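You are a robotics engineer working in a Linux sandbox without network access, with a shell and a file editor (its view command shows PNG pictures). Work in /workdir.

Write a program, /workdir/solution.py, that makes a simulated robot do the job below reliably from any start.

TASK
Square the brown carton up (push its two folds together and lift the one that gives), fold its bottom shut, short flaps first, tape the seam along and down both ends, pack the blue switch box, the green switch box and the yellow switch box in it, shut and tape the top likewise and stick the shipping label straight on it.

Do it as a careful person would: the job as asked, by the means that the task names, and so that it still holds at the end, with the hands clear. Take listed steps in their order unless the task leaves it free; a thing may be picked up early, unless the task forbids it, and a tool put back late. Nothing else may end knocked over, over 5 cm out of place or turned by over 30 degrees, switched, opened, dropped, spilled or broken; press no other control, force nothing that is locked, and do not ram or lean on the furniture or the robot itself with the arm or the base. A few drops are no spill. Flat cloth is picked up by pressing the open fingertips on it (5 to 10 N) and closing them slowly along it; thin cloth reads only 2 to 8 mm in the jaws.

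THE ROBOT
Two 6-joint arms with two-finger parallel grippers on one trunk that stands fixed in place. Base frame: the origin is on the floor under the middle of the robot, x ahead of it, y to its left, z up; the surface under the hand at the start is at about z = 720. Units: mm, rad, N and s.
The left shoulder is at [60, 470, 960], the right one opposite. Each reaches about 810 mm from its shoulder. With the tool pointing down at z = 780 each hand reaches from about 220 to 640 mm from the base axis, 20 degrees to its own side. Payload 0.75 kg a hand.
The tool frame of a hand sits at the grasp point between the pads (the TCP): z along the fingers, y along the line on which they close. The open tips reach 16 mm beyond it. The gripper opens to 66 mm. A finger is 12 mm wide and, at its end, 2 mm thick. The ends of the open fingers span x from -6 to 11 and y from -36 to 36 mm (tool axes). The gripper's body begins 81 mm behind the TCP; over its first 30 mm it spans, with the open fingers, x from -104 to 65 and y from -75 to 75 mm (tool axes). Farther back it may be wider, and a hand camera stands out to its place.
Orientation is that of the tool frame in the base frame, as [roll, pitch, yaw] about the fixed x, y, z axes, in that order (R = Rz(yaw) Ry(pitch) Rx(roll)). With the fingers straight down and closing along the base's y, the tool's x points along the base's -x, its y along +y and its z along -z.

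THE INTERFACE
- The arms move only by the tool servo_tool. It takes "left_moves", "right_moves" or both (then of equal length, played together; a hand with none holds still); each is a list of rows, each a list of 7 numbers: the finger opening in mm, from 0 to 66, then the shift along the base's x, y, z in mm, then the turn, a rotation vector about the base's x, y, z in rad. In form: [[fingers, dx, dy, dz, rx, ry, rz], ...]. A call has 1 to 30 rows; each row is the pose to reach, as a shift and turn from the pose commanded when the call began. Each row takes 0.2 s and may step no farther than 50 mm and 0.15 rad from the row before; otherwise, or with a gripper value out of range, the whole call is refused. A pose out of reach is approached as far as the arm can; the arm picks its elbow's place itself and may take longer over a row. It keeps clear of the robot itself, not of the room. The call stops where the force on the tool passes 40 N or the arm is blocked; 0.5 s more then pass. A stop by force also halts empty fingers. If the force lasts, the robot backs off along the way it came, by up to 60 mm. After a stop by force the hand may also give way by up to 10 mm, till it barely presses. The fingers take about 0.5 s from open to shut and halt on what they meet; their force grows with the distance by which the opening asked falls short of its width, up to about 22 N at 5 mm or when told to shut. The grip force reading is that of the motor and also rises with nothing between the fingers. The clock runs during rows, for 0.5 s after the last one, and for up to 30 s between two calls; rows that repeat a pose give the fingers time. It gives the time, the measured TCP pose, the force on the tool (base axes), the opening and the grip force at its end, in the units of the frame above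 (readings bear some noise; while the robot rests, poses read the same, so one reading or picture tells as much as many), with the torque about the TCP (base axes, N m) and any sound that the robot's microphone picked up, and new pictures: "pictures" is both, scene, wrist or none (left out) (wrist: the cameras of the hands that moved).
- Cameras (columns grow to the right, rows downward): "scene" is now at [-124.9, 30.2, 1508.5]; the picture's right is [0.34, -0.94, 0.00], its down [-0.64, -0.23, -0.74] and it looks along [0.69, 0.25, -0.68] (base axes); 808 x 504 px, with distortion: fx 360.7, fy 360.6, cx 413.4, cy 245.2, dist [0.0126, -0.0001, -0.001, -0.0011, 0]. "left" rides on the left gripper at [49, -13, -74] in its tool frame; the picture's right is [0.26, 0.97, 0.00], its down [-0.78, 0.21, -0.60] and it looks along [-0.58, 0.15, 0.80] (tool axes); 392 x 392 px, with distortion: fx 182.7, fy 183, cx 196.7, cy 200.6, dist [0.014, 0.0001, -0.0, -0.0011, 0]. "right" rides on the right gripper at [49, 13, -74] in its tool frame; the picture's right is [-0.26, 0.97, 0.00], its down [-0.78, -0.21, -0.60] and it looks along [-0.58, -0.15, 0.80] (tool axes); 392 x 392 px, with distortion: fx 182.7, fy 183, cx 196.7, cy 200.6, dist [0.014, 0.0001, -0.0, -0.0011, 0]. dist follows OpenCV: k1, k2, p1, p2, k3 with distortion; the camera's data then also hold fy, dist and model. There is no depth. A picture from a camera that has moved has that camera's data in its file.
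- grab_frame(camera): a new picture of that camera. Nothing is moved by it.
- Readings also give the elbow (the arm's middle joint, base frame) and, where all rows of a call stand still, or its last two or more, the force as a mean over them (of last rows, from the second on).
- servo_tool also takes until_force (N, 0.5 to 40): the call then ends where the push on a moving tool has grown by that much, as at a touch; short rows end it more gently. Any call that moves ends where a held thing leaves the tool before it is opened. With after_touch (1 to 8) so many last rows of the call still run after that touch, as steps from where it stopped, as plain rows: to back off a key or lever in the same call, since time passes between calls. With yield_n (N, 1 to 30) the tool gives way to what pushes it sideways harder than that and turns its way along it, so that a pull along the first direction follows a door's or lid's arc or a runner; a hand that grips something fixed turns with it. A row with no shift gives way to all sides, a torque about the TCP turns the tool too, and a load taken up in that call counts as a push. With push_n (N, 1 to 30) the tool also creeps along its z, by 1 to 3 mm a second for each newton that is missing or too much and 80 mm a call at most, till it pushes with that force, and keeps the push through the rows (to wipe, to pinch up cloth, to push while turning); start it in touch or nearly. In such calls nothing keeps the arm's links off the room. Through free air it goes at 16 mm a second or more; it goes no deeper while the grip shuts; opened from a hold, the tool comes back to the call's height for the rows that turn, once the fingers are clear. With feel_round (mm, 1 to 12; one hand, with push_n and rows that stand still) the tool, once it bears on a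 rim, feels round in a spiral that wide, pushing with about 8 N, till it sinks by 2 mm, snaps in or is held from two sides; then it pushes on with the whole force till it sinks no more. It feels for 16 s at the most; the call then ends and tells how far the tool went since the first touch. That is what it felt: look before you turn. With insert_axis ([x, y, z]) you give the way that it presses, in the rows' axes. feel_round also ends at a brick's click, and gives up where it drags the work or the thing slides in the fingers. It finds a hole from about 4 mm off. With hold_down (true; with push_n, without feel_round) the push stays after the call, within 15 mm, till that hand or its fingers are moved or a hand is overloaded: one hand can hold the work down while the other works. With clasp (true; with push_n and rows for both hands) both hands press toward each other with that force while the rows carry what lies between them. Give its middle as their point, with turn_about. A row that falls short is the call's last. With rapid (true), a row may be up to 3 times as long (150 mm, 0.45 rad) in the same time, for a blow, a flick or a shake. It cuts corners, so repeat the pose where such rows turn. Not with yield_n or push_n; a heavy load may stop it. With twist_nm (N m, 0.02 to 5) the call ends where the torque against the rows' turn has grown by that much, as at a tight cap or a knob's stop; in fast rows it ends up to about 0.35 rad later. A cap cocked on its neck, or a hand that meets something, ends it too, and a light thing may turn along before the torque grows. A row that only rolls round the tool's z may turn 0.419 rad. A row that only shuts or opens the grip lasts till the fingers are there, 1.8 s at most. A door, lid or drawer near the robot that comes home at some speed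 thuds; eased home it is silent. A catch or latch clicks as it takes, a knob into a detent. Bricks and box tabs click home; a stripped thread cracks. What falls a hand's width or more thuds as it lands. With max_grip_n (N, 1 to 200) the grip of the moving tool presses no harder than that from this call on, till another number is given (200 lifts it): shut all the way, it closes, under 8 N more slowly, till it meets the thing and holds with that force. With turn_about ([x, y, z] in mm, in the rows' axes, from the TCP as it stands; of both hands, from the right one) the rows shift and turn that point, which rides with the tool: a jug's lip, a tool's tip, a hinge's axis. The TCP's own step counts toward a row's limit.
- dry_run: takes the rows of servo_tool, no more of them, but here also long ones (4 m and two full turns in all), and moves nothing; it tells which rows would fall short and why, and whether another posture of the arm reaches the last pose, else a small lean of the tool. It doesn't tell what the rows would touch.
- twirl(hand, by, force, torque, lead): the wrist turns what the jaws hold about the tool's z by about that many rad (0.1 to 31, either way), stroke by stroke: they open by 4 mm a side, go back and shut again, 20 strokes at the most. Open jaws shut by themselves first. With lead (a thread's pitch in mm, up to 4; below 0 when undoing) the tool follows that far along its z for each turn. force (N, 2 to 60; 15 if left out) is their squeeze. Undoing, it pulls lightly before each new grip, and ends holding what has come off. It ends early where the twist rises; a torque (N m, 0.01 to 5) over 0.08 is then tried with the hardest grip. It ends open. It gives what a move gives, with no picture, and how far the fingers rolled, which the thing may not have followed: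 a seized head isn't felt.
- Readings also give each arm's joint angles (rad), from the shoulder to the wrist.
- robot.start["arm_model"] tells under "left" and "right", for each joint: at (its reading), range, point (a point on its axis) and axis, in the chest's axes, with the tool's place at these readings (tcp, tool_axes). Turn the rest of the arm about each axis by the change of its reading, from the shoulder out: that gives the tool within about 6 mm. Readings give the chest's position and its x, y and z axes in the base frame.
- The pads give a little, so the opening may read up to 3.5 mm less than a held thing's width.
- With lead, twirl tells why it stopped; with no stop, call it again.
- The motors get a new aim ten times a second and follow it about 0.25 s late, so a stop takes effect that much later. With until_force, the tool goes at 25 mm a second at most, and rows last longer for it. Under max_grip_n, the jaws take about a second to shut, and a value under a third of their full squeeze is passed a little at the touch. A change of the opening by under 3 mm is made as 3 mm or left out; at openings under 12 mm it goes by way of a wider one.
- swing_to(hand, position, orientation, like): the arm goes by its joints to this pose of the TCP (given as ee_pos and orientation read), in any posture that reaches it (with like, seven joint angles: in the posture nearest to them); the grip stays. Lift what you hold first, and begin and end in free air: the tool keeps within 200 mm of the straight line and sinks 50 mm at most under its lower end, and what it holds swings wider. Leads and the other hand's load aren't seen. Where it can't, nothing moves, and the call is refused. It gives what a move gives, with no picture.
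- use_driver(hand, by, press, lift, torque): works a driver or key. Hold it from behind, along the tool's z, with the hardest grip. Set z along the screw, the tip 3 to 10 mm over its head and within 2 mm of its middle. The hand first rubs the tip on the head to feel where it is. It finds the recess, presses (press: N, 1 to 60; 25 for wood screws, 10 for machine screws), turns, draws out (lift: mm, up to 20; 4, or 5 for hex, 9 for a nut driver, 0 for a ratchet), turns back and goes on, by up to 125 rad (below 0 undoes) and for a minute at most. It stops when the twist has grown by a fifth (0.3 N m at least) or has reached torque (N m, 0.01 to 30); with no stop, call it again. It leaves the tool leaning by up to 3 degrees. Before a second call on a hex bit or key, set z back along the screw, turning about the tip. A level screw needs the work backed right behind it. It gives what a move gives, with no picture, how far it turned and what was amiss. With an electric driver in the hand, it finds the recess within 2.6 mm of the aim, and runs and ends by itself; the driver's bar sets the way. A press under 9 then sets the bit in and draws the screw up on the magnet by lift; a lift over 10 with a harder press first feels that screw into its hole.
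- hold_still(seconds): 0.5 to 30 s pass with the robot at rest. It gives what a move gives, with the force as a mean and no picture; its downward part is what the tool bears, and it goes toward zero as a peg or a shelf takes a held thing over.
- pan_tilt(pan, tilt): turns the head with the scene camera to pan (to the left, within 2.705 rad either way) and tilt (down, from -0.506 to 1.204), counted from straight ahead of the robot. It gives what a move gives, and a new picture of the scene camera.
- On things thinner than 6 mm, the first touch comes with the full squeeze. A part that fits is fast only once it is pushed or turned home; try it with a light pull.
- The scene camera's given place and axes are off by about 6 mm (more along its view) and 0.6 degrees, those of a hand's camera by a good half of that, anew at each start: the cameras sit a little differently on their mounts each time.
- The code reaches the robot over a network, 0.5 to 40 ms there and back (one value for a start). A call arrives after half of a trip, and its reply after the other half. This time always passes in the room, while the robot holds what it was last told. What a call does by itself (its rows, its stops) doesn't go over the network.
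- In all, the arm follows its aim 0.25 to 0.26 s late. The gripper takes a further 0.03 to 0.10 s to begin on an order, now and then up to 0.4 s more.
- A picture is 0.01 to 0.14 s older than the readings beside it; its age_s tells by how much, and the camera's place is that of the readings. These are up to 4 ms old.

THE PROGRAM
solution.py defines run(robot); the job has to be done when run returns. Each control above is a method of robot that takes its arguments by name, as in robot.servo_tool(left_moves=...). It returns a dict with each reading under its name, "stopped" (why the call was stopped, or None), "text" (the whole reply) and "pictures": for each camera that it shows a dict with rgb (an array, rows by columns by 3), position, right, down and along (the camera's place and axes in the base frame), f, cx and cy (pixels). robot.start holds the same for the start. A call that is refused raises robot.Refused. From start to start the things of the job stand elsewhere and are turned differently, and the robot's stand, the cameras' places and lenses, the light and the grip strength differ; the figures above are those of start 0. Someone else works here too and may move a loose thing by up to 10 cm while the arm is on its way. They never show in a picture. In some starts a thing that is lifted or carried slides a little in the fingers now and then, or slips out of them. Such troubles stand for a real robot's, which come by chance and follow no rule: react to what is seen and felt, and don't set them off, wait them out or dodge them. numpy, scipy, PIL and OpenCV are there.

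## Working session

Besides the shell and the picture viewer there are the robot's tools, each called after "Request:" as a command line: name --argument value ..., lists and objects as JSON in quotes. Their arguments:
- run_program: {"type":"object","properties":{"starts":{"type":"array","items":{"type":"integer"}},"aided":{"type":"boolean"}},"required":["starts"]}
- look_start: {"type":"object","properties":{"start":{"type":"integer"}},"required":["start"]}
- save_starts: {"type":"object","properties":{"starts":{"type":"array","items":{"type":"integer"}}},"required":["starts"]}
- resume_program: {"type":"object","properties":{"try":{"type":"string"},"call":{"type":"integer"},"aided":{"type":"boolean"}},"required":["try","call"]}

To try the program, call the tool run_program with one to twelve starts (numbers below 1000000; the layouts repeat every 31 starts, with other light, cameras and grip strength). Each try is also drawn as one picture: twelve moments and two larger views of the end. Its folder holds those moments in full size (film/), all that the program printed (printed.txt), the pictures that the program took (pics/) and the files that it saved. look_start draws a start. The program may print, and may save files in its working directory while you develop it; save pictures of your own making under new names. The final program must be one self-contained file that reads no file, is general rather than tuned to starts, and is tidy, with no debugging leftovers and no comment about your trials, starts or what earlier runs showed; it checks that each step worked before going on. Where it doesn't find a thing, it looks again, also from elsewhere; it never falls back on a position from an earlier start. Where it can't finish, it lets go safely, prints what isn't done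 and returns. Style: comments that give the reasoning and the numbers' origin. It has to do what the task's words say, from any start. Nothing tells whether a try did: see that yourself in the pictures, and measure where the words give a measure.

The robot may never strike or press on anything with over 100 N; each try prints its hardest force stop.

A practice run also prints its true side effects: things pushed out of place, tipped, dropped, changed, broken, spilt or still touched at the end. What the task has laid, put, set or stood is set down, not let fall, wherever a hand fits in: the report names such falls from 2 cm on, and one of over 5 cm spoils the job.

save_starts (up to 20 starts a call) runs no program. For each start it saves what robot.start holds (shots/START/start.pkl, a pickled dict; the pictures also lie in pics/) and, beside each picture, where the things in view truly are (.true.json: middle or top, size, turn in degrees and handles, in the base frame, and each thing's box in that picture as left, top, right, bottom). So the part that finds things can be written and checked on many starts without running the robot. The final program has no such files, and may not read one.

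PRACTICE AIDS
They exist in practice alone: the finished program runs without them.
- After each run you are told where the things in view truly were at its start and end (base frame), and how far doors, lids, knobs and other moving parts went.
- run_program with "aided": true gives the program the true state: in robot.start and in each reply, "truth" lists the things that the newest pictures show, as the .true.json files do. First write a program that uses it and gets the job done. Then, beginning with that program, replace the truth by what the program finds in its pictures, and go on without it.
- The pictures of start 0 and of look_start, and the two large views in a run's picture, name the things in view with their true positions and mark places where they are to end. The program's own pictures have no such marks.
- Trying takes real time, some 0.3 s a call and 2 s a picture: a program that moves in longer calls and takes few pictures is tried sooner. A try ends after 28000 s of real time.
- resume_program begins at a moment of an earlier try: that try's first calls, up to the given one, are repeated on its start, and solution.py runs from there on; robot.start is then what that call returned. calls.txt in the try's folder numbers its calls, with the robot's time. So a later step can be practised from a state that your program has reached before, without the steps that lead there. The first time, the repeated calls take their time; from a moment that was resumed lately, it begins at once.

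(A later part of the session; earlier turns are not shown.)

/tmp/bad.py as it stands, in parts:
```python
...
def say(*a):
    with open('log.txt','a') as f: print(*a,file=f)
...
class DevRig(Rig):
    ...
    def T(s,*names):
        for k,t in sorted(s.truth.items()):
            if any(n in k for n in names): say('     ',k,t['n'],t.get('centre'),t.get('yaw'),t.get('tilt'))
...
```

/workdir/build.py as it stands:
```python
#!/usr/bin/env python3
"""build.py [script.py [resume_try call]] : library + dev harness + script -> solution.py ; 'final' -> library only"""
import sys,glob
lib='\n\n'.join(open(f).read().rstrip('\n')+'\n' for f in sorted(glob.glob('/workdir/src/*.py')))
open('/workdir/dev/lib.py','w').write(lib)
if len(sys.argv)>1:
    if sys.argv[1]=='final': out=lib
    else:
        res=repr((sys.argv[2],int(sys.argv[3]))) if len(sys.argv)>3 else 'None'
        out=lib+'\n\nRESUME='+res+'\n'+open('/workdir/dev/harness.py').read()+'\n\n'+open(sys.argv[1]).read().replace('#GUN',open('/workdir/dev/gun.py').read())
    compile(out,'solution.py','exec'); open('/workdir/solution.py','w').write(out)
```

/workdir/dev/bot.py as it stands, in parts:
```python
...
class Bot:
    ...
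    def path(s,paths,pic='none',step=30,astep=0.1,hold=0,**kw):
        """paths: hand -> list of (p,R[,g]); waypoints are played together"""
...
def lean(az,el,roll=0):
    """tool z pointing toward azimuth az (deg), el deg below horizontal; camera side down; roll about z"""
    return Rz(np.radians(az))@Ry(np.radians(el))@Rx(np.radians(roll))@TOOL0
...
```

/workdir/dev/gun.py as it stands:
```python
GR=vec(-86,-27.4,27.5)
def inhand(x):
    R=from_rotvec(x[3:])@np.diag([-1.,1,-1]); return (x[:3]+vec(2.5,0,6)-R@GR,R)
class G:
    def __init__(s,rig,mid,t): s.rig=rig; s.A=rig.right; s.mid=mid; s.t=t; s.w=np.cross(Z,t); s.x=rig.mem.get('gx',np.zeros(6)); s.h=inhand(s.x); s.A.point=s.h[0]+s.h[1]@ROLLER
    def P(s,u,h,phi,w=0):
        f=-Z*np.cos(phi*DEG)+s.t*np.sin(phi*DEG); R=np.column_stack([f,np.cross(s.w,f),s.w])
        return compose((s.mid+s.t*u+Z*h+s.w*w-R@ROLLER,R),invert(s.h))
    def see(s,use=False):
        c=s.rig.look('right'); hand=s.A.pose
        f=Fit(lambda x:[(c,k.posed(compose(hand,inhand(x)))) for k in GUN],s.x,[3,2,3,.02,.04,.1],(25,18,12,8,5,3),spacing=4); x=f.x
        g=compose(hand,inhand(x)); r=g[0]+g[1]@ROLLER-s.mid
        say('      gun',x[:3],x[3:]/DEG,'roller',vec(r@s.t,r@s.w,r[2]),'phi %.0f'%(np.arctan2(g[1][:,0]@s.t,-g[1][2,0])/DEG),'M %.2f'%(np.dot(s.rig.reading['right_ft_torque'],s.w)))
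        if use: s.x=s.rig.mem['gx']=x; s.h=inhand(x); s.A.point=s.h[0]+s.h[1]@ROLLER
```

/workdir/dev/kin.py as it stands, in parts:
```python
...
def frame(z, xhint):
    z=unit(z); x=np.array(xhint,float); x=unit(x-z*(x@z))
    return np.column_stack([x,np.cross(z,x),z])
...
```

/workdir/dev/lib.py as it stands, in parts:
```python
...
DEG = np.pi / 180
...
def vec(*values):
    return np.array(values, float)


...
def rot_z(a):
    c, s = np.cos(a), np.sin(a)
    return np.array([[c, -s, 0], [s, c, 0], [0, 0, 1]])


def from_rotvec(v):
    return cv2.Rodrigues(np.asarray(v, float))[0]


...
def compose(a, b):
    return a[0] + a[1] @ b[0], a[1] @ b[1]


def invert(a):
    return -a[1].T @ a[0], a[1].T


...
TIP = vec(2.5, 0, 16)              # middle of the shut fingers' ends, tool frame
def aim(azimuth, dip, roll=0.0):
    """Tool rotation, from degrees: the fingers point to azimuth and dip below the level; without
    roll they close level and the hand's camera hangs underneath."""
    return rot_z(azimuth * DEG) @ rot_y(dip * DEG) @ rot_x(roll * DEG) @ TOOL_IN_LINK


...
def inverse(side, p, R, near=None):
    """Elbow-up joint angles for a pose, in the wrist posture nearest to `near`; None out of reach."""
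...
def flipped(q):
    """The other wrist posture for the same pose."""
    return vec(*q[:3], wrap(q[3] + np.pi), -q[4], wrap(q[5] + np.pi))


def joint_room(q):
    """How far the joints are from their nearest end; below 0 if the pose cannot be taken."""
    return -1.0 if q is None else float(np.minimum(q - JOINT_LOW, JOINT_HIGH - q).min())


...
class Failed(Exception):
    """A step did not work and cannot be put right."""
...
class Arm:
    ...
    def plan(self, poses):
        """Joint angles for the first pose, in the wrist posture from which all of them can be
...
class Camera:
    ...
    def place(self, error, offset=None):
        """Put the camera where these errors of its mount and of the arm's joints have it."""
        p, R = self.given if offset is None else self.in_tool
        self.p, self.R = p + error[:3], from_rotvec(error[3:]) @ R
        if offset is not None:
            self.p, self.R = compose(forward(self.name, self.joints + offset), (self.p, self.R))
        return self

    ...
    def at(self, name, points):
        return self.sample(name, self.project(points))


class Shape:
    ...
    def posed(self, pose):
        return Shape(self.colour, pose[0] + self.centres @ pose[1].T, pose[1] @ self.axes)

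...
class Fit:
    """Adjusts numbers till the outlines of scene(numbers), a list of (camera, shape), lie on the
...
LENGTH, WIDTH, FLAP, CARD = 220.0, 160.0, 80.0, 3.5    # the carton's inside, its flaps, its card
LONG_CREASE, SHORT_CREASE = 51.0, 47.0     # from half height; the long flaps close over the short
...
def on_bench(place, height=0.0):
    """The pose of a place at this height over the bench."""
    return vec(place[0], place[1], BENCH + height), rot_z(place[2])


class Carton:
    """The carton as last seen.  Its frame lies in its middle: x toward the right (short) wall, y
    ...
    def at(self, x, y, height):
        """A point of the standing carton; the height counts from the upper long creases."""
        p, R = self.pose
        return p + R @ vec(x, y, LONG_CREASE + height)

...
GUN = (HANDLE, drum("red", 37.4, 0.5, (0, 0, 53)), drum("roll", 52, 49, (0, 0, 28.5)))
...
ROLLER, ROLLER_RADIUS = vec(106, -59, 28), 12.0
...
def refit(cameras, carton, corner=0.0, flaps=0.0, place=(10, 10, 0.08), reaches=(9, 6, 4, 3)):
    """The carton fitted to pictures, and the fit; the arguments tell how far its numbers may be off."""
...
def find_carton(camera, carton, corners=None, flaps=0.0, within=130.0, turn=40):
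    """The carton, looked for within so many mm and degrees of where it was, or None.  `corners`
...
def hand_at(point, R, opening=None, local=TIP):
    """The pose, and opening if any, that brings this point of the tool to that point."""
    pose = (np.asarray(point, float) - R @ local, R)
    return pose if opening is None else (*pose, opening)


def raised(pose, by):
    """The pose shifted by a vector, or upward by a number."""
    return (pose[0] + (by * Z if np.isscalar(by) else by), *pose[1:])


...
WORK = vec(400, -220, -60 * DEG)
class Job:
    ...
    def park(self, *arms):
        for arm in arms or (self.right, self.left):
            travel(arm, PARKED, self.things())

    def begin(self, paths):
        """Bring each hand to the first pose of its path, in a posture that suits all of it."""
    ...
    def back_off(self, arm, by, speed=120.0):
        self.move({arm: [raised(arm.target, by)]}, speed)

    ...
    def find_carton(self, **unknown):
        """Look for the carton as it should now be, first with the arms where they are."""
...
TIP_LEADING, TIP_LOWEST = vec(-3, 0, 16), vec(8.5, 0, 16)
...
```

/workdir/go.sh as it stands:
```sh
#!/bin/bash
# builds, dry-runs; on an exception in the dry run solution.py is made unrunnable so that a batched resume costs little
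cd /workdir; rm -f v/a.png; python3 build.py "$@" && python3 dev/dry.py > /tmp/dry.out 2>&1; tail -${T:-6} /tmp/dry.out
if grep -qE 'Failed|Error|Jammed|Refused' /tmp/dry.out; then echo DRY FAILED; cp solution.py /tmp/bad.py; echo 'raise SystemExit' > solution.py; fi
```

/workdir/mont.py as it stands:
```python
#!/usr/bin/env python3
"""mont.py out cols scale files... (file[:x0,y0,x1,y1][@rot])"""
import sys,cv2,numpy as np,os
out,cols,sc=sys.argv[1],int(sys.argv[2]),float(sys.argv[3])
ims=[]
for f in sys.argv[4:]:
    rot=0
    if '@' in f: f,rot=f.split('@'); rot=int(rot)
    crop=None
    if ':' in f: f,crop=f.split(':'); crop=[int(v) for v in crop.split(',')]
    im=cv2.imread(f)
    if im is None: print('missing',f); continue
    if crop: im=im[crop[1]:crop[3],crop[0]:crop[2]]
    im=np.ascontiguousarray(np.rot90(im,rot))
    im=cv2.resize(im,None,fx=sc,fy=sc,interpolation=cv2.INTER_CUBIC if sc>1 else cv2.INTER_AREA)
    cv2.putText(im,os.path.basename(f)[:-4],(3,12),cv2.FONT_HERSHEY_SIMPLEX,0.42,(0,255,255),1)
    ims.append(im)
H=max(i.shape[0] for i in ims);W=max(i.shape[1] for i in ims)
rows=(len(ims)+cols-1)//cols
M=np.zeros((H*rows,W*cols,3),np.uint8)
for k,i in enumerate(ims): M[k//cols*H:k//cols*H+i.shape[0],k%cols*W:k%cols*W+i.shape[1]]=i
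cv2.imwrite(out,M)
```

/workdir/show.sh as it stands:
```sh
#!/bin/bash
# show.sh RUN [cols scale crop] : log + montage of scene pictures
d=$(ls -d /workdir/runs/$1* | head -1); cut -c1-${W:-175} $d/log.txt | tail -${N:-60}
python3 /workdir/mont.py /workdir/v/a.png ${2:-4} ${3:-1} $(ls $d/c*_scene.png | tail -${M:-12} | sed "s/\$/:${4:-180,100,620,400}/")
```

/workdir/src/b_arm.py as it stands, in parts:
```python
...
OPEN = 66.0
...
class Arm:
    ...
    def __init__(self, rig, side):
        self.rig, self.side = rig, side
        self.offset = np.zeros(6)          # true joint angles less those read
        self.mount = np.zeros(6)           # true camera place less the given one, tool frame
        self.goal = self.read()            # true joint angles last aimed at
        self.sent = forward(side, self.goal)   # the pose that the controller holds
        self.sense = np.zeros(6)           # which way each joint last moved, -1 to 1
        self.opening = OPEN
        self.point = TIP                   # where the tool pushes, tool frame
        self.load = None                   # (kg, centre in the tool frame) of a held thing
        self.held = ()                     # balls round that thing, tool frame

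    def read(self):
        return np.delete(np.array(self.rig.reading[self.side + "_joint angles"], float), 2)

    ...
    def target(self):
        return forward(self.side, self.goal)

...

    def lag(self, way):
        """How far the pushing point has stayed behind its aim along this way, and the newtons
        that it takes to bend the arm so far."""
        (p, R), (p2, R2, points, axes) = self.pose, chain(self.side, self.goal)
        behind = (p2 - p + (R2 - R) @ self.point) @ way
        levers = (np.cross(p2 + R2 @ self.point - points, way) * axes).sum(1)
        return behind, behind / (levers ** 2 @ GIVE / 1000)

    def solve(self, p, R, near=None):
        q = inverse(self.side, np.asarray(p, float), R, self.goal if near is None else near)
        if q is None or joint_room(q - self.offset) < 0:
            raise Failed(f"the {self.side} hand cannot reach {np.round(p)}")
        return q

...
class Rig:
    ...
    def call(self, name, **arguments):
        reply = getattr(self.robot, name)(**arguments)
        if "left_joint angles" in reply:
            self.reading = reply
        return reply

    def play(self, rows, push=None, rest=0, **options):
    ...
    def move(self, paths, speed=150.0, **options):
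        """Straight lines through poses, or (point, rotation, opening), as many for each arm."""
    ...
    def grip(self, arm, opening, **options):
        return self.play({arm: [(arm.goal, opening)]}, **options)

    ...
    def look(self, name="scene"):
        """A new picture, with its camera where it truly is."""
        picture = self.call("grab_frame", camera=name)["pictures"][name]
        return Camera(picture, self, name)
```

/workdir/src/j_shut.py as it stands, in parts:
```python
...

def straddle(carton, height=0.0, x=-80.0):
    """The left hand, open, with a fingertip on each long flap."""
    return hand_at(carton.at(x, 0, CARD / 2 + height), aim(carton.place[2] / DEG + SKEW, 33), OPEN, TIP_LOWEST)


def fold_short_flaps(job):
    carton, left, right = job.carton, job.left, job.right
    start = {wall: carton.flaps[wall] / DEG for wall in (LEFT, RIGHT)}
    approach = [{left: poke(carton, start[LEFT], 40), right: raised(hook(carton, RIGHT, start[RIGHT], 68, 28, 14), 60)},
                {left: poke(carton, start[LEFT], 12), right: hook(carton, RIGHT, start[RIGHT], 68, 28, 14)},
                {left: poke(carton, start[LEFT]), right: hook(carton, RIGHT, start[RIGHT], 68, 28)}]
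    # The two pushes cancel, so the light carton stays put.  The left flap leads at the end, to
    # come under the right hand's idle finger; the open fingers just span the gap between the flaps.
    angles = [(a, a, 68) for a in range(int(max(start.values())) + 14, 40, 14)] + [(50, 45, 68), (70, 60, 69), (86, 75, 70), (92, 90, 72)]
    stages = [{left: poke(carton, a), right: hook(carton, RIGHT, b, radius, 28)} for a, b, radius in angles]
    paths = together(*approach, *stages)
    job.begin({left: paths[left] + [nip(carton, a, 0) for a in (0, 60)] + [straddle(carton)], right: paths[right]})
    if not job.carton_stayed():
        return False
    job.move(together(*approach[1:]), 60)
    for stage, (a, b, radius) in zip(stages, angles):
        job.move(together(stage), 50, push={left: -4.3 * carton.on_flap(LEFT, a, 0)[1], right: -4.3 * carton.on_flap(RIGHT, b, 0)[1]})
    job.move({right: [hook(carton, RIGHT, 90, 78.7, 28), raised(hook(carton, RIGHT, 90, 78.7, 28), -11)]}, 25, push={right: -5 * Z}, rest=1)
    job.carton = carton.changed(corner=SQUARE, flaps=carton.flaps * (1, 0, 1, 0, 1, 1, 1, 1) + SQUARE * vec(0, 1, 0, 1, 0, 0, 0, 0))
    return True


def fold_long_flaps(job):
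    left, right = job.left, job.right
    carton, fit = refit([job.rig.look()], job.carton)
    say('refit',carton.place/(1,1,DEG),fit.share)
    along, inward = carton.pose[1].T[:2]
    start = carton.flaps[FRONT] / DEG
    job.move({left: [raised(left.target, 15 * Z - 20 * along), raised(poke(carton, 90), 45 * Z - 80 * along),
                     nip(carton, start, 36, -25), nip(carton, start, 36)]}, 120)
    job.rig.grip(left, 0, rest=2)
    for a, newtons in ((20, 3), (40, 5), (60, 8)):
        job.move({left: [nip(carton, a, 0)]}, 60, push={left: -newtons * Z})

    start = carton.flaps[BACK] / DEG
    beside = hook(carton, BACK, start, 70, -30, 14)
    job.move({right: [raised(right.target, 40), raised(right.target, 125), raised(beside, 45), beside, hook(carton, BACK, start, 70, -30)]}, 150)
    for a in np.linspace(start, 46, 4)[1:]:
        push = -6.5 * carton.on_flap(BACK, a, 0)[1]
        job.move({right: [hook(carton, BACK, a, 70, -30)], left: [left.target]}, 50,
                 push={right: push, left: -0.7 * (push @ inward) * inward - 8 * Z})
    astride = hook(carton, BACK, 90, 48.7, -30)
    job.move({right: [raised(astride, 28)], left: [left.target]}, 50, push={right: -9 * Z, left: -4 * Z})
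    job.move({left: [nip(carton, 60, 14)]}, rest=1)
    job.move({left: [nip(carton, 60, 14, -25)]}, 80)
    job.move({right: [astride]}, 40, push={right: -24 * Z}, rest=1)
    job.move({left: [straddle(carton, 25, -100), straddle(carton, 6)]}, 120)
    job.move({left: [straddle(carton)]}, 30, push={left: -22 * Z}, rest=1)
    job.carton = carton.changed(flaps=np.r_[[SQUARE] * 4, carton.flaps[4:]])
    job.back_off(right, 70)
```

View /workdir/v/a.png

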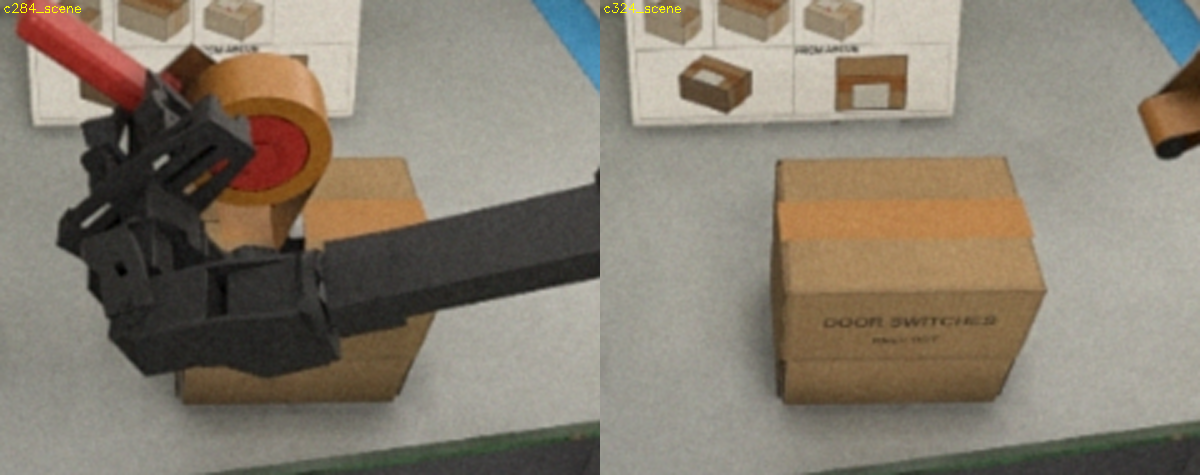

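```bash
cd /workdir; python3 - <<'E'
s=open('src/j_shut.py').read()
a=s.index('def straddle'); b=s.index('def fold_short_flaps')
s=s[:a]+'''def holding(carton, x, y, height=0.0):
    """The left hand, open, with its tips on the shut flaps; it comes from the back, out of the tape's way."""
    return hand_at(carton.at(x, y, CARD / 2 + height), aim(carton.place[2] / DEG - 35, 30), OPEN, TIP_LOWEST)


'''+s[b:]
s=s.replace("[straddle(carton)]","[holding(carton, -68, 0)]")
s=s.replace("""    job.move({right: [astride]}, 40, push={right: -24 * Z}, rest=1)
    job.move({left: [straddle(carton, 25, -100), straddle(carton, 6)]}, 120)
    job.move({left: [holding(carton, -68, 0)]}, 30, push={left: -22 * Z}, rest=1)
""","""    job.move({right: [astride]}, 30, push={right: -13 * Z}, rest=1)
    job.move({left: [holding(carton, -95, 0, 25), holding(carton, -68, 0, 6)]}, 120)
    job.move({left: [holding(carton, -68, 0)]}, 30, push={left: -17 * Z}, rest=1)
""")
s=s.replace(", -30, 14)",", -10, 14)").replace("70, -30)","70, -10)").replace("48.7, -30)","48.7, -10)")
s=s.replace("    say('refit',carton.place/(1,1,DEG),fit.share)\n","")
open('src/j_shut.py','w').write(s)
s=open('src/b_arm.py').read()
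s=s.replace('''            self.reading = reply
        return reply''','''            self.reading = reply
        self.sounds += (reply.get("heard") or "").replace(",", " ").split()
        return reply''')
s=s.replace('''less the given one

    def call''','''less the given one
        self.sounds = []                   # all that the microphone has picked up

    def call''')
a=s.index('    def lag(self'); b=s.index('    def solve(self')
s=s[:a]+s[b:]
open('src/b_arm.py','w').write(s)
E
cat > src/k_tape.py <<'E'
# ----------------------------------------------------------------------------------------------
# Taping.  The tape sticks where the roller presses on the seam, and parts when the gun is drawn off.
# ----------------------------------------------------------------------------------------------
# The hand in the gun's frame.  Slanted fingers lie along more of the handle, and so resist twisting.
GUN_GRIP = (vec(-84, -27.4, 27.5), aim(0, 55))
GUN_MASS, GUN_CENTRE = 0.42, vec(-31, -17, 28)     # from the motors' torques with the gun in hand
GUN_BALLS = np.array([(-168, -27, 27, 24), (-125, -27, 27, 24), (0, 0, 28, 60), (68, -45, 28, 40), (100, -55, 28, 33)], float)
# The roller's way: place along the carton, height over the creases, the way that it presses (0 is
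# down, 90 against the right end) and the gun's lean.  The lean follows the pressing, so that little
# twist comes on the grip, as far as it can without the roll touching the bench or the carton.
END, TAIL = LENGTH / 2 + CARD + ROLLER_RADIUS, 52.0
UP_THE_END = ((END, -TAIL, 90, 54), (END, -25, 90, 54), (END, -4, 90, 52), (END - 3, 5, 60, 42), (END - 9, 11, 30, 22),
              (END - 19, 13.7, 0, 0), (50, 13.7, 0, -9), (-5, 13.7, 0, -9))
DOWN_THE_END = ((-60, 13.7, 0, -12), (19 - END, 13.7, 0, -25), (9 - END, 11, -30, -42), (3 - END, 5, -60, -58),
                (-END, -4, -90, -68), (-END, -25, -90, -72), (-END, -TAIL, -90, -72))


def gun_in_hand(job, guess):
    """The gun's pose in the right tool's frame, as that hand's camera sees it."""
    arm, camera = job.right, job.rig.look("right")

    def pose(x):                           # it can only have slipped and turned in the fingers
        return compose((x[:3], from_rotvec(x[3:])), guess)

    fit = Fit(lambda x: [(camera, part.posed(compose(arm.pose, pose(x)))) for part in GUN], np.zeros(6),
              (4, 2, 4, 0.05, 0.05, 0.05), (20, 14, 9, 5, 3), spacing=4)
    say('      gun',fit.x[:3],fit.x[3:]/DEG,round(fit.share,2))
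    p, R = pose(fit.x)
    arm.point, arm.load = p + R @ ROLLER, (GUN_MASS, p + R @ GUN_CENTRE)
    arm.held = np.column_stack([p + GUN_BALLS[:, :3] @ R.T, GUN_BALLS[:, 3]])
    return p, R


def fetch_gun(job):
    arm = job.right
    for _ in range(2):
        grasp = compose(on_bench(job.places["gun"]), GUN_GRIP)
        above = raised(grasp, 75 * Z - 45 * grasp[1][:, 2])
        job.begin({arm: [(*above, 50.0), grasp]})
        cameras = [job.rig.look(), job.rig.look("right")]
        fit = Fit(lambda x: [(camera, part.posed(on_bench(x))) for camera in cameras for part in GUN],
                  job.places["gun"], (6, 6, 0.08), (16, 10, 6, 4, 3), spacing=5)
        say('gun place',job.places["gun"]/(1,1,DEG),fit.x/(1,1,DEG),fit.share)
        job.places["gun"] = fit.x
        break
    grasp = compose(on_bench(job.places["gun"]), GUN_GRIP)
    job.move({arm: [raised(grasp, -50 * grasp[1][:, 2])]})
    job.move({arm: [grasp]}, 60)
    job.rig.grip(arm, 0, rest=2)
    job.gun_home = job.places.pop("gun")
    held = gun_in_hand(job, invert(GUN_GRIP))
    job.back_off(arm, 90, 80)
    return gun_in_hand(job, held)


def put_gun_back(job, held):
    arm = job.right
    held = gun_in_hand(job, held)
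    down = compose(on_bench(job.gun_home), invert(held))
    job.begin({arm: [raised(down, 90), down]})
    job.move({arm: [raised(down, 15)]})
    job.move({arm: [down]}, 30, push={arm: -3 * Z}, rest=1)
    arm.point, arm.load, arm.held = TIP, None, ()
    job.rig.grip(arm, 50, rest=1)
    job.places["gun"] = job.gun_home
    job.back_off(arm, -100 * arm.target[1][:, 2])


def rolling(carton, held, x, height, press, lean, off=0.0):
    """The hand whose gun has its roller there, or so far off, and the way in which it presses."""
    front, way = (-Z * np.cos(a * DEG) - X * np.sin(a * DEG) for a in (lean, press))
    R = np.column_stack([front, np.cross(-Y, front), -Y])
    gun = (vec(x, 0, LONG_CREASE + height) - off * way - R @ ROLLER, R)
    return compose(compose(carton.pose, gun), invert(held)), carton.pose[1] @ way


def tape(job, held):
    left, right = job.left, job.right
    carton, fit = refit([job.rig.look()], job.carton)
    say('refit',carton.place/(1,1,DEG),fit.share)
    first = [rolling(carton, held, *UP_THE_END[0], off)[0] for off in (45, 8)]
    last = [rolling(carton, held, *DOWN_THE_END[-1], 25)[0], rolling(carton, held, -END, 85, -90, -50, 50)[0]]
    job.begin({right: [raised(first[0], 40)] + first + [rolling(carton, held, *stage)[0] for stage in UP_THE_END + DOWN_THE_END] + last})
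    held = gun_in_hand(job, held)
    job.move({right: [rolling(carton, held, *UP_THE_END[0], off)[0] for off in (45, 8)]}, 80)

    def roll(stages):
        for stage in stages:
            pose, way = rolling(carton, held, *stage)
            job.move({right: [pose]}, 50, push={right: 6.5 * way})

    roll(UP_THE_END)
    held = gun_in_hand(job, held)
    job.move({left: [holding(carton, -68, 0, 15), holding(carton, -60, 58, 15)]}, 80)
    job.rig.grip(left, 12)
    job.move({left: [(*holding(carton, -60, 58)[:2], 12)]}, 30, push={left: -17 * Z}, rest=1)
    roll(DOWN_THE_END)
    job.move({right: last}, 100)
    job.back_off(left, 40)
    return held
E
cat > dev/t4.py <<'E'
SPY=('tape',)
def main(rig,job):
    job.find_carton(corners=[80*DEG],flaps=np.r_[[.1]*4,[0]*4]); fold_short_flaps(job); fold_long_flaps(job)
    held=fetch_gun(job); rig.mem['held']=held; held=tape(job,held); put_gun_back(job,held); job.park(); rig.look(); say(rig.sounds); rig.T('gun')
E
T=12 ./go.sh dev/t4.py 056_start1 90
```

```text
gun place [ 494.1 -432.3  355.1] [ 495.3 -430.4  356.1] 0.3269230769230769
      gun [0. 0. 0.] [0. 0. 0.] 0.0
      gun [0. 0. 0.] [0. 0. 0.] 0.0
refit [ 407.4 -226.5  -56.2] 0.42857142857142855
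", line 1451, in main
", line 1355, in tape
", line 1028, in begin
sol.Failed: the right hand cannot reach its work
calls 131 sim 154 real 2 cpu 3
DRY FAILED
```

```bash
cd /workdir; cat > /tmp/a.py <<'E'
import sys; sys.path.insert(0,'/workdir/dev')
from load import *
np.set_printoptions(precision=2)
held=invert(GUN_GRIP)
for name,st in (('inv','inverted'),('up','upright')):
  c=Carton(st,WORK)
  print(name)
  for s in [(*UP_THE_END[0],45)]+list(UP_THE_END+DOWN_THE_END)+[(-END, 85, -90, -50, 50)]:
    p=rolling(c,held,*s)[0]; q=inverse('right',*p); print(np.round(s),np.round(p[0]),q, None if q is None else round(joint_room(q),2),None if q is None else round(joint_room(flipped(q)),2))
E
python3 /tmp/a.py
```

```text
inv
[126. -52.  90.  54.  45.] [ 572. -517.  936.] [-0.46  0.6   1.57  1.32  1.32  2.04] 0.62 0.51
[126. -52.  90.  54.] [ 549. -478.  936.] [-0.41  0.5   1.75  1.37  1.26  1.97] 0.72 0.57
[126. -25.  90.  54.] [ 549. -478.  963.] [-0.41  0.45  1.74  1.35  1.28  2.04] 0.77 0.56
[126.  -4.  90.  52.] [ 548. -475.  990.] [-0.4   0.38  1.73  1.32  1.27  2.09] 0.84 0.56
[122.   5.  60.  42.] [ 537. -456. 1027.] [-0.35  0.23  1.78  1.25  1.17  2.09] 0.96 0.67
[116.  11.  30.  22.] [ 509. -408. 1077.] [-0.17 -0.05  1.89  1.06  0.91  2.12] 0.93 0.92
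[106.  14.   0.   0.] [ 469. -339. 1106.] [ 0.18 -0.28  2.    0.55  0.56  2.46] 0.59 0.46
[50. 14.  0. -9.] [ 426. -264. 1108.] [ 0.57 -0.33  2.04 -0.28  0.49 -2.99] 0.07 0.2
[-5. 14.  0. -9.] [ 399. -217. 1108.] [ 0.78 -0.3   2.01 -0.58  0.57 -2.61] 0.44 0.49
[-60.  14.   0. -12.] [ 366. -160. 1108.] [ 1.02 -0.21  1.94 -0.83  0.74 -2.32] 0.74 0.74
[-106.   14.    0.  -25.] [ 321.  -83. 1101.] [ 1.3   0.02  1.73 -1.04  1.05 -2.2 ] 0.86 0.78
[-116.   11.  -30.  -42.] [ 290.  -29. 1075.] [ 1.45  0.27  1.55 -1.18  1.29 -2.26] 0.79 0.55
[-122.    5.  -60.  -58.] [ 267.   11. 1034.] [ 1.54  0.52  1.38 -1.28  1.45 -2.36] 0.69 0.38
[-126.   -4.  -90.  -68.] [256.  31. 998.] [ 1.57  0.68  1.29 -1.35  1.53 -2.43] 0.54 0.3
[-126.  -25.  -90.  -72.] [252.  37. 966.] [ 1.58  0.77  1.27 -1.38  1.55 -2.41] 0.46 0.28
[-126.  -52.  -90.  -72.] [252.  37. 939.] [ 1.58  0.81  1.28 -1.38  1.54 -2.36] 0.41 0.29
[-126.   85.  -90.  -50.   50.] [ 250.   41. 1133.] [ 1.56  0.54  0.96 -1.19  1.56 -2.62] 0.44 0.27
up
[126. -52.  90.  54.  45.] [ 572. -517.  858.] [-0.46  0.77  1.58  1.36  1.29  1.87] 0.45 0.45
[126. -52.  90.  54.] [ 549. -478.  858.] [-0.41  0.68  1.76  1.44  1.23  1.78] 0.54 0.54
[126. -25.  90.  54.] [ 549. -478.  885.] [-0.41  0.62  1.76  1.41  1.24  1.84] 0.6 0.59
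[126.  -4.  90.  52.] [ 548. -475.  912.] [-0.4   0.54  1.78  1.39  1.22  1.88] 0.68 0.61
[122.   5.  60.  42.] [ 537. -456.  949.] [-0.35  0.36  1.88  1.36  1.11  1.85] 0.86 0.73
[116.  11.  30.  22.] [ 509. -408.  999.] [-0.17  0.05  2.05  1.27  0.8   1.8 ] 1.06 1.03
[106.  14.   0.   0.] [ 469. -339. 1027.] [ 0.18 -0.2   2.2   0.93  0.35  2.04] 0.91 0.85
[50. 14.  0. -9.] [ 426. -264. 1030.] [ 0.57 -0.25  2.24 -0.61  0.23 -2.64] 0.41 0.53
[-5. 14.  0. -9.] [ 399. -217. 1030.] [ 0.78 -0.22  2.22 -0.97  0.37 -2.18] 0.87 0.88
[-60.  14.   0. -12.] [ 366. -160. 1030.] [ 1.02 -0.14  2.13 -1.12  0.58 -1.95] 0.98 0.98
[-106.   14.    0.  -25.] [ 321.  -83. 1023.] [ 1.3   0.1   1.91 -1.19  0.94 -1.92] 1.13 0.9
[-116.   11.  -30.  -42.] [290. -29. 997.] [ 1.45  0.36  1.69 -1.25  1.21 -2.03] 0.86 0.63
[-122.    5.  -60.  -58.] [267.  11. 956.] [ 1.54  0.63  1.47 -1.31  1.4  -2.17] 0.59 0.43
[-126.   -4.  -90.  -68.] [256.  31. 920.] [ 1.57  0.81  1.33 -1.36  1.5  -2.26] 0.41 0.34
[-126.  -25.  -90.  -72.] [252.  37. 888.] [ 1.58  0.92  1.27 -1.38  1.53 -2.27] 0.31 0.31
[-126.  -52.  -90.  -72.] [252.  37. 861.] [ 1.58  0.98  1.25 -1.39  1.52 -2.22] 0.25 0.25
[-126.   85.  -90.  -50.   50.] [ 250.   41. 1055.] [ 1.56  0.56  1.19 -1.2   1.47 -2.39] 0.66 0.37
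```

```bash
cd /workdir; python3 - <<'E'
s=open('src/k_tape.py').read()
s=s.replace("""# The hand in the gun's frame.  Slanted fingers lie along more of the handle, and so resist twisting.
GUN_GRIP = (vec(-84, -27.4, 27.5), aim(0, 55))""","""# The hand in the gun's frame: as deep as the bench allows, where the fingers are broad and resist twisting.
GUN_GRIP = (vec(-80, -27.4, 20), aim(0, 90))""")
s=s.replace("raised(grasp, 75 * Z - 45 * grasp[1][:, 2])","raised(grasp, 120)")
open('src/k_tape.py','w').write(s)
E
python3 build.py; python3 /tmp/a.py | cut -c1-110;  T=12 ./go.sh dev/t4.py 056_start1 90
```

```text
inv
[126. -52.  90.  54.  45.] [ 577. -510.  934.] [-0.39  0.55  2.02  2.15  1.23  1.42] 0.67 0.6
[126. -52.  90.  54.] [ 554. -471.  934.] [-0.3   0.49  2.15  2.25  1.24  1.32] 0.73 0.59
[126. -25.  90.  54.] [ 554. -471.  961.] [-0.3   0.41  2.16  2.23  1.19  1.39] 0.82 0.64
[126.  -4.  90.  52.] [ 553. -468.  988.] [-0.3   0.32  2.16  2.21  1.14  1.42] 0.85 0.69
[122.   5.  60.  42.] [ 542. -450. 1024.] [-0.25  0.19  2.2   2.21  1.06  1.31] 0.84 0.77
[116.  11.  30.  22.] [ 515. -403. 1074.] [-0.11 -0.03  2.28  2.27  0.89  1.02] 0.78 0.83
[106.  14.   0.   0.] [ 476. -336. 1102.] [ 0.14 -0.21  2.36  2.51  0.68  0.52] 0.55 0.43
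[50. 14.  0. -9.] [ 433. -261. 1104.] [ 0.5  -0.28  2.42  3.1   0.56 -0.12] -0.04 0.03
[-5. 14.  0. -9.] [ 405. -214. 1104.] [ 0.74 -0.26  2.4  -2.76  0.6  -0.48] 0.3 0.39
[-60.  14.   0. -12.] [ 373. -157. 1104.] [ 0.99 -0.19  2.33 -2.39  0.72 -0.82] 0.66 0.73
[-106.   14.    0.  -25.] [ 329.  -80. 1098.] [ 1.25 -0.02  2.17 -2.12  0.89 -1.23] 0.93 0.94
[-116.   11.  -30.  -42.] [ 298.  -28. 1072.] [ 1.38  0.15  2.04 -2.04  1.01 -1.55] 1.02 0.82
[-122.    5.  -60.  -58.] [ 275.   12. 1032.] [ 1.46  0.33  1.93 -2.01  1.1  -1.78] 0.89 0.73
[-126.   -4.  -90.  -68.] [264.  32. 997.] [ 1.49  0.46  1.87 -2.01  1.15 -1.9 ] 0.77 0.68
[-126.  -25.  -90.  -72.] [261.  37. 965.] [ 1.5   0.54  1.86 -2.03  1.19 -1.91] 0.68 0.65
[-126.  -52.  -90.  -72.] [261.  37. 938.] [ 1.5   0.61  1.85 -2.05  1.21 -1.84] 0.61 0.61
[-126.   85.  -90.  -50.   50.] [ 258.   42. 1131.] [ 1.51  0.25  1.68 -1.8   1.03 -2.02] 0.97 0.81
up
[126. -52.  90.  54.  45.] [ 577. -510.  856.] [-0.39  0.78  1.96  2.19  1.33  1.27] 0.44 0.44
[126. -52.  90.  54.] [ 554. -471.  856.] [-0.3   0.74  2.1   2.29  1.37  1.17] 0.48 0.47
[126. -25.  90.  54.] [ 554. -471.  883.] [-0.3   0.65  2.12  2.28  1.33  1.22] 0.57 0.51
[126.  -4.  90.  52.] [ 553. -468.  909.] [-0.3   0.56  2.15  2.27  1.28  1.23] 0.66 0.55
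[122.   5.  60.  42.] [ 542. -450.  946.] [-0.25  0.42  2.23  2.3   1.22  1.1 ] 0.75 0.61
[116.  11.  30.  22.] [ 515. -403.  995.] [-0.11  0.19  2.36  2.41  1.1   0.77] 0.64 0.68
[106.  14.   0.   0.] [ 476. -336. 1023.] [0.14 0.   2.47 2.67 0.96 0.28] 0.38 0.2
[50. 14.  0. -9.] [ 433. -261. 1026.] [ 0.5  -0.05  2.53  3.11  0.91 -0.14] -0.06 0.05
[-5. 14.  0. -9.] [ 405. -214. 1026.] [ 0.74 -0.04  2.52 -2.87  0.92 -0.32] 0.18 0.23
[-60.  14.   0. -12.] [ 373. -157. 1026.] [ 0.99  0.02  2.44 -2.57  0.97 -0.56] 0.49 0.47
[-106.   14.    0.  -25.] [ 329.  -80. 1019.] [ 1.25  0.17  2.26 -2.27  1.06 -0.96] 0.78 0.77
[-116.   11.  -30.  -42.] [298. -28. 994.] [ 1.38  0.34  2.1  -2.15  1.14 -1.3 ] 0.89 0.7
[-122.    5.  -60.  -58.] [275.  12. 954.] [ 1.46  0.52  1.96 -2.1   1.2  -1.57] 0.7 0.63
[-126.   -4.  -90.  -68.] [264.  32. 919.] [ 1.49  0.65  1.87 -2.08  1.24 -1.72] 0.57 0.57
[-126.  -25.  -90.  -72.] [261.  37. 886.] [ 1.5   0.75  1.83 -2.09  1.27 -1.74] 0.47 0.47
[-126.  -52.  -90.  -72.] [261.  37. 859.] [ 1.5   0.82  1.8  -2.1   1.29 -1.7 ] 0.4 0.4
[-126.   85.  -90.  -50.   50.] [ 258.   42. 1053.] [ 1.51  0.37  1.79 -1.92  1.09 -1.77] 0.86 0.74
gun place [ 494.1 -432.3  355.1] [ 495.3 -430.4  356.1] 0.33147632311977715
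      gun [0. 0. 0.] [0. 0. 0.] 0.0
      gun [0. 0. 0.] [0. 0. 0.] 0.0
refit [ 407.4 -226.5  -56.2] 0.42857142857142855
", line 1451, in main
", line 1355, in tape
", line 1028, in begin
sol.Failed: the right hand cannot reach its work
calls 131 sim 154 real 1 cpu 2
DRY FAILED
```

```bash
cd /workdir; python3 - <<'E'
s=open('src/k_tape.py').read()
s=s.replace("aim(0, 90))","aim(0, 90, 180))")
s=s.replace("""    arm, camera = job.right, job.rig.look("right")
""","""    arm, cameras = job.right, [job.rig.look("right"), job.rig.look()]
""").replace("pose(x)))) for part in GUN], np.zeros(6)","pose(x)))) for camera in cameras for part in GUN], np.zeros(6)")
s=s.replace('''def fetch_gun(job):''','''def gun_grasp(arm, place, grip):
    """The hand's pose on a gun that lies there, turned a little if the wrist would be at its end."""
    grasp = compose(on_bench(place), grip)
    for turn in (0, 3, -3, 6, -6, 9, -9):
        pose = (grasp[0], rot_z(turn * DEG) @ grasp[1])
        if arm.plan([raised(pose, 120), pose])[1] > 0.03:
            return pose
    raise Failed("the tape gun's place is out of reach")


def fetch_gun(job):''')
s=s.replace("""        grasp = compose(on_bench(job.places["gun"]), GUN_GRIP)
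        above""","""        grasp = gun_grasp(arm, job.places["gun"], GUN_GRIP)
        above""")
s=s.replace("""    grasp = compose(on_bench(job.places["gun"]), GUN_GRIP)
    job.move({arm: [raised(grasp, -50 * grasp[1][:, 2])]})""","""    grasp = gun_grasp(arm, job.places["gun"], GUN_GRIP)
    job.begin({arm: [raised(grasp, 120), grasp]})
    job.move({arm: [raised(grasp, 50)]})""")
s=s.replace("""    held = gun_in_hand(job, invert(GUN_GRIP))
    job.back_off(arm, 90, 80)
    return gun_in_hand(job, held)""","""    arm.load = (GUN_MASS, compose(invert(GUN_GRIP), (GUN_CENTRE, np.eye(3)))[0])
    job.back_off(arm, 100, 80)
    return gun_in_hand(job, invert(GUN_GRIP))""")
s=s.replace("down = compose(on_bench(job.gun_home), invert(held))","down = gun_grasp(arm, job.gun_home, invert(held))")
s=s.replace("raised(down, 90)","raised(down, 120)")
open('src/k_tape.py','w').write(s)
E
T=12 ./go.sh dev/t4.py 056_start1 90
```

```text
gun place [ 494.1 -432.3  355.1] [ 495.3 -430.4  356.1] 0.33903133903133903
      gun [ 0.3  0.  -0.3] [0.1 0.1 0.1] 0.0
refit [ 407.4 -226.5  -56.2] 0.42857142857142855
      gun [0. 0. 0.] [0. 0. 0.] 0.0
      gun [0. 0. 0.] [0. 0. 0.] 0.0
      gun [ 0.7 -2.1  0.9] [-0.5 -0.6 -5.5] 0.04
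[]
      red tape gun 195 [449.0, -437.0, 749.0] -5.0 0
calls 195 sim 154 real 5 cpu 5
```

Request:
resume_program --try "056_start1" --call 90 --aided true

```text
start 1: the program ran to its end; ended at 303 s after 108 calls; force stops 0; side effects: none; picture: runs/060_start1/film.png
truly, at the start (base frame, mm): blue switch box middle [446.0, 123.0, 743.0], turned 10.0 degrees; brown carton inside top [331.0, -77.0, 803.0], turned -87.0 degrees; green switch box middle [434.0, 207.0, 743.0], turned 2.0 degrees; yellow switch box middle [428.0, 296.0, 743.0], turned 9.0 degrees; shipping label middle [609.0, 221.0, 795.0], turned -105.0 degrees; brown carton left wall middle [373.0, -44.0, 728.0], turned to 2.0 degrees (shut 90.0, open 0.0); brown carton left bottom flap middle [286.0, -49.0, 728.0], turned to 0.0 degrees (shut 90.0, open 0.0); brown carton front bottom flap middle [284.0, -80.0, 722.0], turned to 0.0 degrees (shut 90.0, open 0.0); brown carton left top flap middle [461.0, -39.0, 728.0], turned to 0.0 degrees (shut 90.0, open 0.0); brown carton front top flap middle [466.0, -69.0, 722.0], turned to 0.0 degrees (shut 90.0, open 0.0); brown carton back wall middle [385.0, -234.0, 731.0], turned to 178.0 degrees (shut 90.0, open 0.0); brown carton back bottom flap middle [293.0, -239.0, 731.0], turned to 0.0 degrees (shut 90.0, open 0.0); brown carton back top flap middle [476.0, -229.0, 731.0], turned to 0.0 degrees (shut 90.0, open 0.0); label feeder middle [634.0, 214.0, 757.0], turned -105.0 degrees
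truly, at the end (base frame, mm): brown carton middle [327.0, -264.0, 851.0], turned -57.0 degrees; blue switch box middle [446.0, 123.0, 743.0], turned 10.0 degrees; brown carton inside top [396.0, -220.0, 896.0], turned -57.0 degrees; green switch box middle [434.0, 207.0, 743.0], turned 2.0 degrees; yellow switch box middle [428.0, 296.0, 743.0], turned 9.0 degrees; shipping label middle [609.0, 221.0, 795.0], turned -105.0 degrees; brown carton right bottom flap middle [436.0, -281.0, 898.0], turned to 90.0 degrees (shut 90.0, open 0.0); brown carton front bottom flap middle [362.0, -242.0, 902.0], turned to 90.2 degrees (shut 90.0, open 0.0); brown carton right wall middle [457.0, -315.0, 851.0], turned to 89.0 degrees (shut 90.0, open 0.0); red tape gun middle [452.0, -429.0, 749.0], turned -3.0 degrees; brown carton back bottom flap middle [432.0, -200.0, 902.0], turned to 90.3 degrees (shut 90.0, open 0.0); brown carton right top flap middle [457.0, -316.0, 764.0], turned to -0.0 degrees (shut 90.0, open 0.0); brown carton front top flap middle [327.0, -264.0, 760.0], turned to -0.3 degrees (shut 90.0, open 0.0); brown carton left bottom flap middle [358.0, -162.0, 898.0], turned to 90.0 degrees (shut 90.0, open 0.0)
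truly, parts that move: brown carton left wall turns from 90 (shut) to 0 (open) degrees: 2 at the start, 2 to 89.3 on the way, 89 at the end; brown carton left bottom flap turns from 90 (shut) to 0 (open) degrees: 0 at the start, 0 to 98.8 on the way, 90 at the end; brown carton front bottom flap turns from 90 (shut) to 0 (open) degrees: 0 at the start, -1.2 to 90.3 on the way, 90.2 at the end; brown carton left top flap turns from 90 (shut) to 0 (open) degrees: 0 at the start, 0 to 0 on the way, 0 at the end; brown carton front top flap turns from 90 (shut) to 0 (open) degrees: 0 at the start, -1.8 to 1.2 on the way, -0.3 at the end; brown carton back wall turns from 90 (shut) to 0 (open) degrees: 178 at the start, 90.7 to 178 on the way, 91 at the end; brown carton back bottom flap turns from 90 (shut) to 0 (open) degrees: 0 at the start, -6.2 to 90.3 on the way, 90.3 at the end; brown carton back top flap turns from 90 (shut) to 0 (open) degrees: 0 at the start, 0 to 3.8 on the way, 1.7 at the end
```

```bash
cd /workdir; grep -v "^   T#.*xx" runs/060_start1/log.txt | cut -c1-140 | tail -n +24 | grep -v begin; N=0 M=24 ./show.sh 060 6 0.6 300,60,680,350
```

```text
#115 old_long_flaps L 329 -185 921 e -1 1 -4 a2 F 0 1 6 w2 | R 397 -216 927 e -1 -1 -5 a1 F 1 0 16 w66 |  
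#116 old_long_flaps L 326 -186 925 e -3 -1 -0 a1 F -3 7 7 w13 |  
#117 old_long_flaps L 306 -130 931 e 1 -0 0 a0 F 2 -3 -2 w14 |  
#118 old_long_flaps R 398 -215 903 e 0 -1 -1 a0 F 1 -0 26 w64 |  
#119 old_long_flaps L 365 -167 914 e -1 2 -1 a0 F -4 6 0 w66 |  
#120 old_long_flaps L 365 -169 908 e -1 -1 -1 a0 F -2 4 24 w66 |  
#121 flaps.back_off R 398 -214 975 e 0 0 1 a0 F 1 0 -2 w66 |  
   T#126 89 b 90 90 90 90 t 0 0 ? -0 @ 396 -222 851 y-57 t90
   T#127 89 b 90 90 90 90 t 0 0 ? -0 @ 396 -222 851 y-57 t90
gun place [ 494.1 -432.3  355.1] [ 491.  -430.2  354.9] 0.5403225806451613
#129 fetch_gun R 410 -451 774 e -1 -0 1 a0 F 2 1 1 w50 |  
#130 fetch_gun R 410 -451 723 e -2 -0 -1 a0 F -1 -0 2 w50 |  
#131 fetch_gun R 410 -451 723 e -1 0 -1 a0 F -3 -0 2 w22 |  
#132 h_gun.back_off R 412 -450 825 e 1 1 1 a0 F -0 -0 -6 w22 |  
   T#133 89 b 90 90 90 90 t 0 0 ? -0 @ 396 -222 851 y-57 t90
   T#134 89 b 90 90 90 90 t 0 0 ? -0 @ 396 -222 851 y-57 t90
      gun [ 2.1 -0.4 -3.6] [ 1.4 -9.   0.8] 0.24
   T#135 89 b 90 90 90 90 t 0 0 ? -0 @ 396 -222 851 y-57 t90
refit [ 402.8 -223.1  -57. ] 0.8035714285714286
   T#139 89 b 90 90 90 90 t 0 0 ? ? @ ? y-57 t90
   T#140 89 b 90 90 90 90 t 0 0 ? ? @ ? y-57 t90
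      gun [ 1.5 -0.7  4.9] [-0.1 -4.3 -1.9] 0.41
#141 tape R 586 -462 935 e 1 0 2 a2 F 4 -2 -7 w22 |  
   T#142 89 b 90 90 90 90 t 0 0 ? ? @ ? y-57 t90
   !143 heard: rip
#143 tape.roll R 581 -454 936 e -0 1 3 a3 F 5 -6 -7 w22 |  
   T#144 89 b 90 90 90 ? t 0 0 ? ? @ ? y-57 t90
   !145 heard: rip
#145 tape.roll R 579 -453 959 e -2 3 -2 a3 F 2 -3 -7 w22 |  
   T#146 89 b 90 90 90 ? t 0 0 ? ? @ ? y-57 t90
   !147 heard: rip
#147 tape.roll R 578 -450 988 e -1 4 1 a3 F 3 -4 -8 w22 |  
   T#148 89 b 90 90 90 ? t 0 0 ? ? @ 396 -222 851 y-57 t90
#149 tape.roll R 567 -434 1021 e -1 1 -3 a3 F 5 -5 -4 w22 |  
   T#150 89 b 90 90 90 ? t 0 0 ? ? @ ? y-57 t90
   !151 heard: rip
#151 tape.roll R 536 -391 1068 e -1 -1 -4 a2 F 5 -3 -3 w22 |  
   T#152 89 b 90 90 90 ? t 0 0 ? ? @ ? y-57 t90
#153 tape.roll R 500 -335 1093 e 3 -9 -6 a3 F 6 -3 -2 w22 |  
   T#154 89 b 90 90 90 ? t 0 0 ? ? @ ? y-57 t90
   !155 heard: rip
#155 tape.roll R 448 -256 1101 e -1 -2 -1 a0 F 3 0 0 w22 |  
   T#156 89 b 90 90 90 ? t 0 0 ? ? @ ? y-57 t90
   !157 heard: rip
#157 tape.roll R 423 -210 1103 e 3 -3 1 a1 F -0 -2 5 w22 |  
   T#158 89 b 90 90 90 ? t 0 0 ? ? @ ? y-57 t90
   T#159 89 b 90 90 90 ? t 0 0 ? ? @ ? y-57 t90
   T#160 89 b 90 90 90 ? t 0 0 ? ? @ ? y-57 t90
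      gun [ 1.1 -0.2 -3.3] [ 4.  -0.6  0.3] 0.37
#161 tape L 422 -142 923 e 3 3 -1 a0 F -4 6 0 w66 |  
   T#162 89 b 90 90 90 ? t 0 0 ? ? @ ? y-57 t90
#163 tape L 422 -142 923 e 3 3 -1 a0 F -2 2 0 w12 |  
   T#164 89 b 90 90 90 ? t 0 0 ? ? @ ? y-57 t90
#165 tape L 418 -142 908 e -0 2 -1 a1 F 1 -1 24 w12 |  
   T#166 89 b 90 90 90 ? t 0 0 ? ? @ ? y-57 t90
   !167 heard: rip
#167 tape.roll R 390 -153 1102 e 4 -2 0 a1 F 1 -3 5 w22 |  
   T#168 89 b 90 90 90 ? t 0 0 ? ? @ ? y-57 t90
   !169 heard: rip, rip
#169 tape.roll R 341 -78 1093 e 3 -1 -2 a2 F -1 -3 3 w22 |  
   T#170 89 b 90 90 90 ? t 0 0 ? ? @ ? y-57 t90
#171 tape.roll R 313 -31 1068 e 7 -4 -1 a3 F -0 -2 3 w22 |  
   T#172 89 b 90 ? 90 ? t -0 0 ? ? @ ? y-57 t90
#173 tape.roll R 295 3 1030 e 14 -9 1 a4 F -0 -2 3 w22 |  
   T#174 89 b 90 90 90 ? t -0 ? ? ? @ ? y-57 t90
#175 tape.roll R 286 22 998 e 17 -7 4 a5 F -0 -3 3 w22 |  
   T#176 89 b 90 90 90 ? t -0 0 ? ? @ ? y-57 t90
#177 tape.roll R 281 28 968 e 16 -7 6 a6 F -0 -2 3 w23 |  
   T#178 89 b 90 90 90 ? t -0 0 ? ? @ ? y-57 t90
   !179 heard: rip
#179 tape.roll R 281 27 940 e 15 -8 6 a9 F -1 -0 4 w25 |  
   T#180 89 b 90 90 90 ? t -0 0 ? ? @ ? y-57 t90
   !181 heard: snap
#181 tape R 264 37 1130 e -1 -3 2 a2 F -1 2 -6 w22 |  
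   T#182 89 b 90 90 90 ? t ? ? ? ? @ ? y-57 t90
#183 tape.back_off L 420 -142 949 e 1 2 0 a0 F 0 -1 -2 w12 |  
   T#184 89 b 90 90 90 ? t ? ? ? ? @ ? y-57 t90
   T#185 89 b 90 90 90 ? t ? ? ? ? @ ? y-57 t90
   T#186 89 b 90 90 90 ? t ? ? ? ? @ ? y-57 t90
      gun [-1.6  0.7 -1.1] [-2.9  6.4  5. ] 0.34
#190 put_gun_back R 409 -452 735 e -1 0 -1 a1 F -0 -0 -1 w22 |  
#191 put_gun_back R 409 -452 723 e -2 0 3 a0 F -12 -1 25 w22 |  
#192 put_gun_back R 414 -457 724 e 3 -5 3 a1 F -6 -2 18 w50 |  
#193 _back.back_off R 396 -446 818 e -2 0 -2 a0 F -2 -1 -1 w50 |  
   !195 left hand out of reach, approached as far as the arm can: row 12 (row 12: the arm can't take that pose from this posture; short by 2
   T#198 b 90 90 90 ? t -0 ? ? ? @ ? y-57 t90
['rip', 'rip', 'rip', 'rip', 'rip', 'rip', 'rip', 'rip', 'rip', 'rip', 'snap']
      red tape gun 198 [452.0, -429.0, 749.0] -3.0 0
calls 198 sim 303 real 334 cpu 7
```

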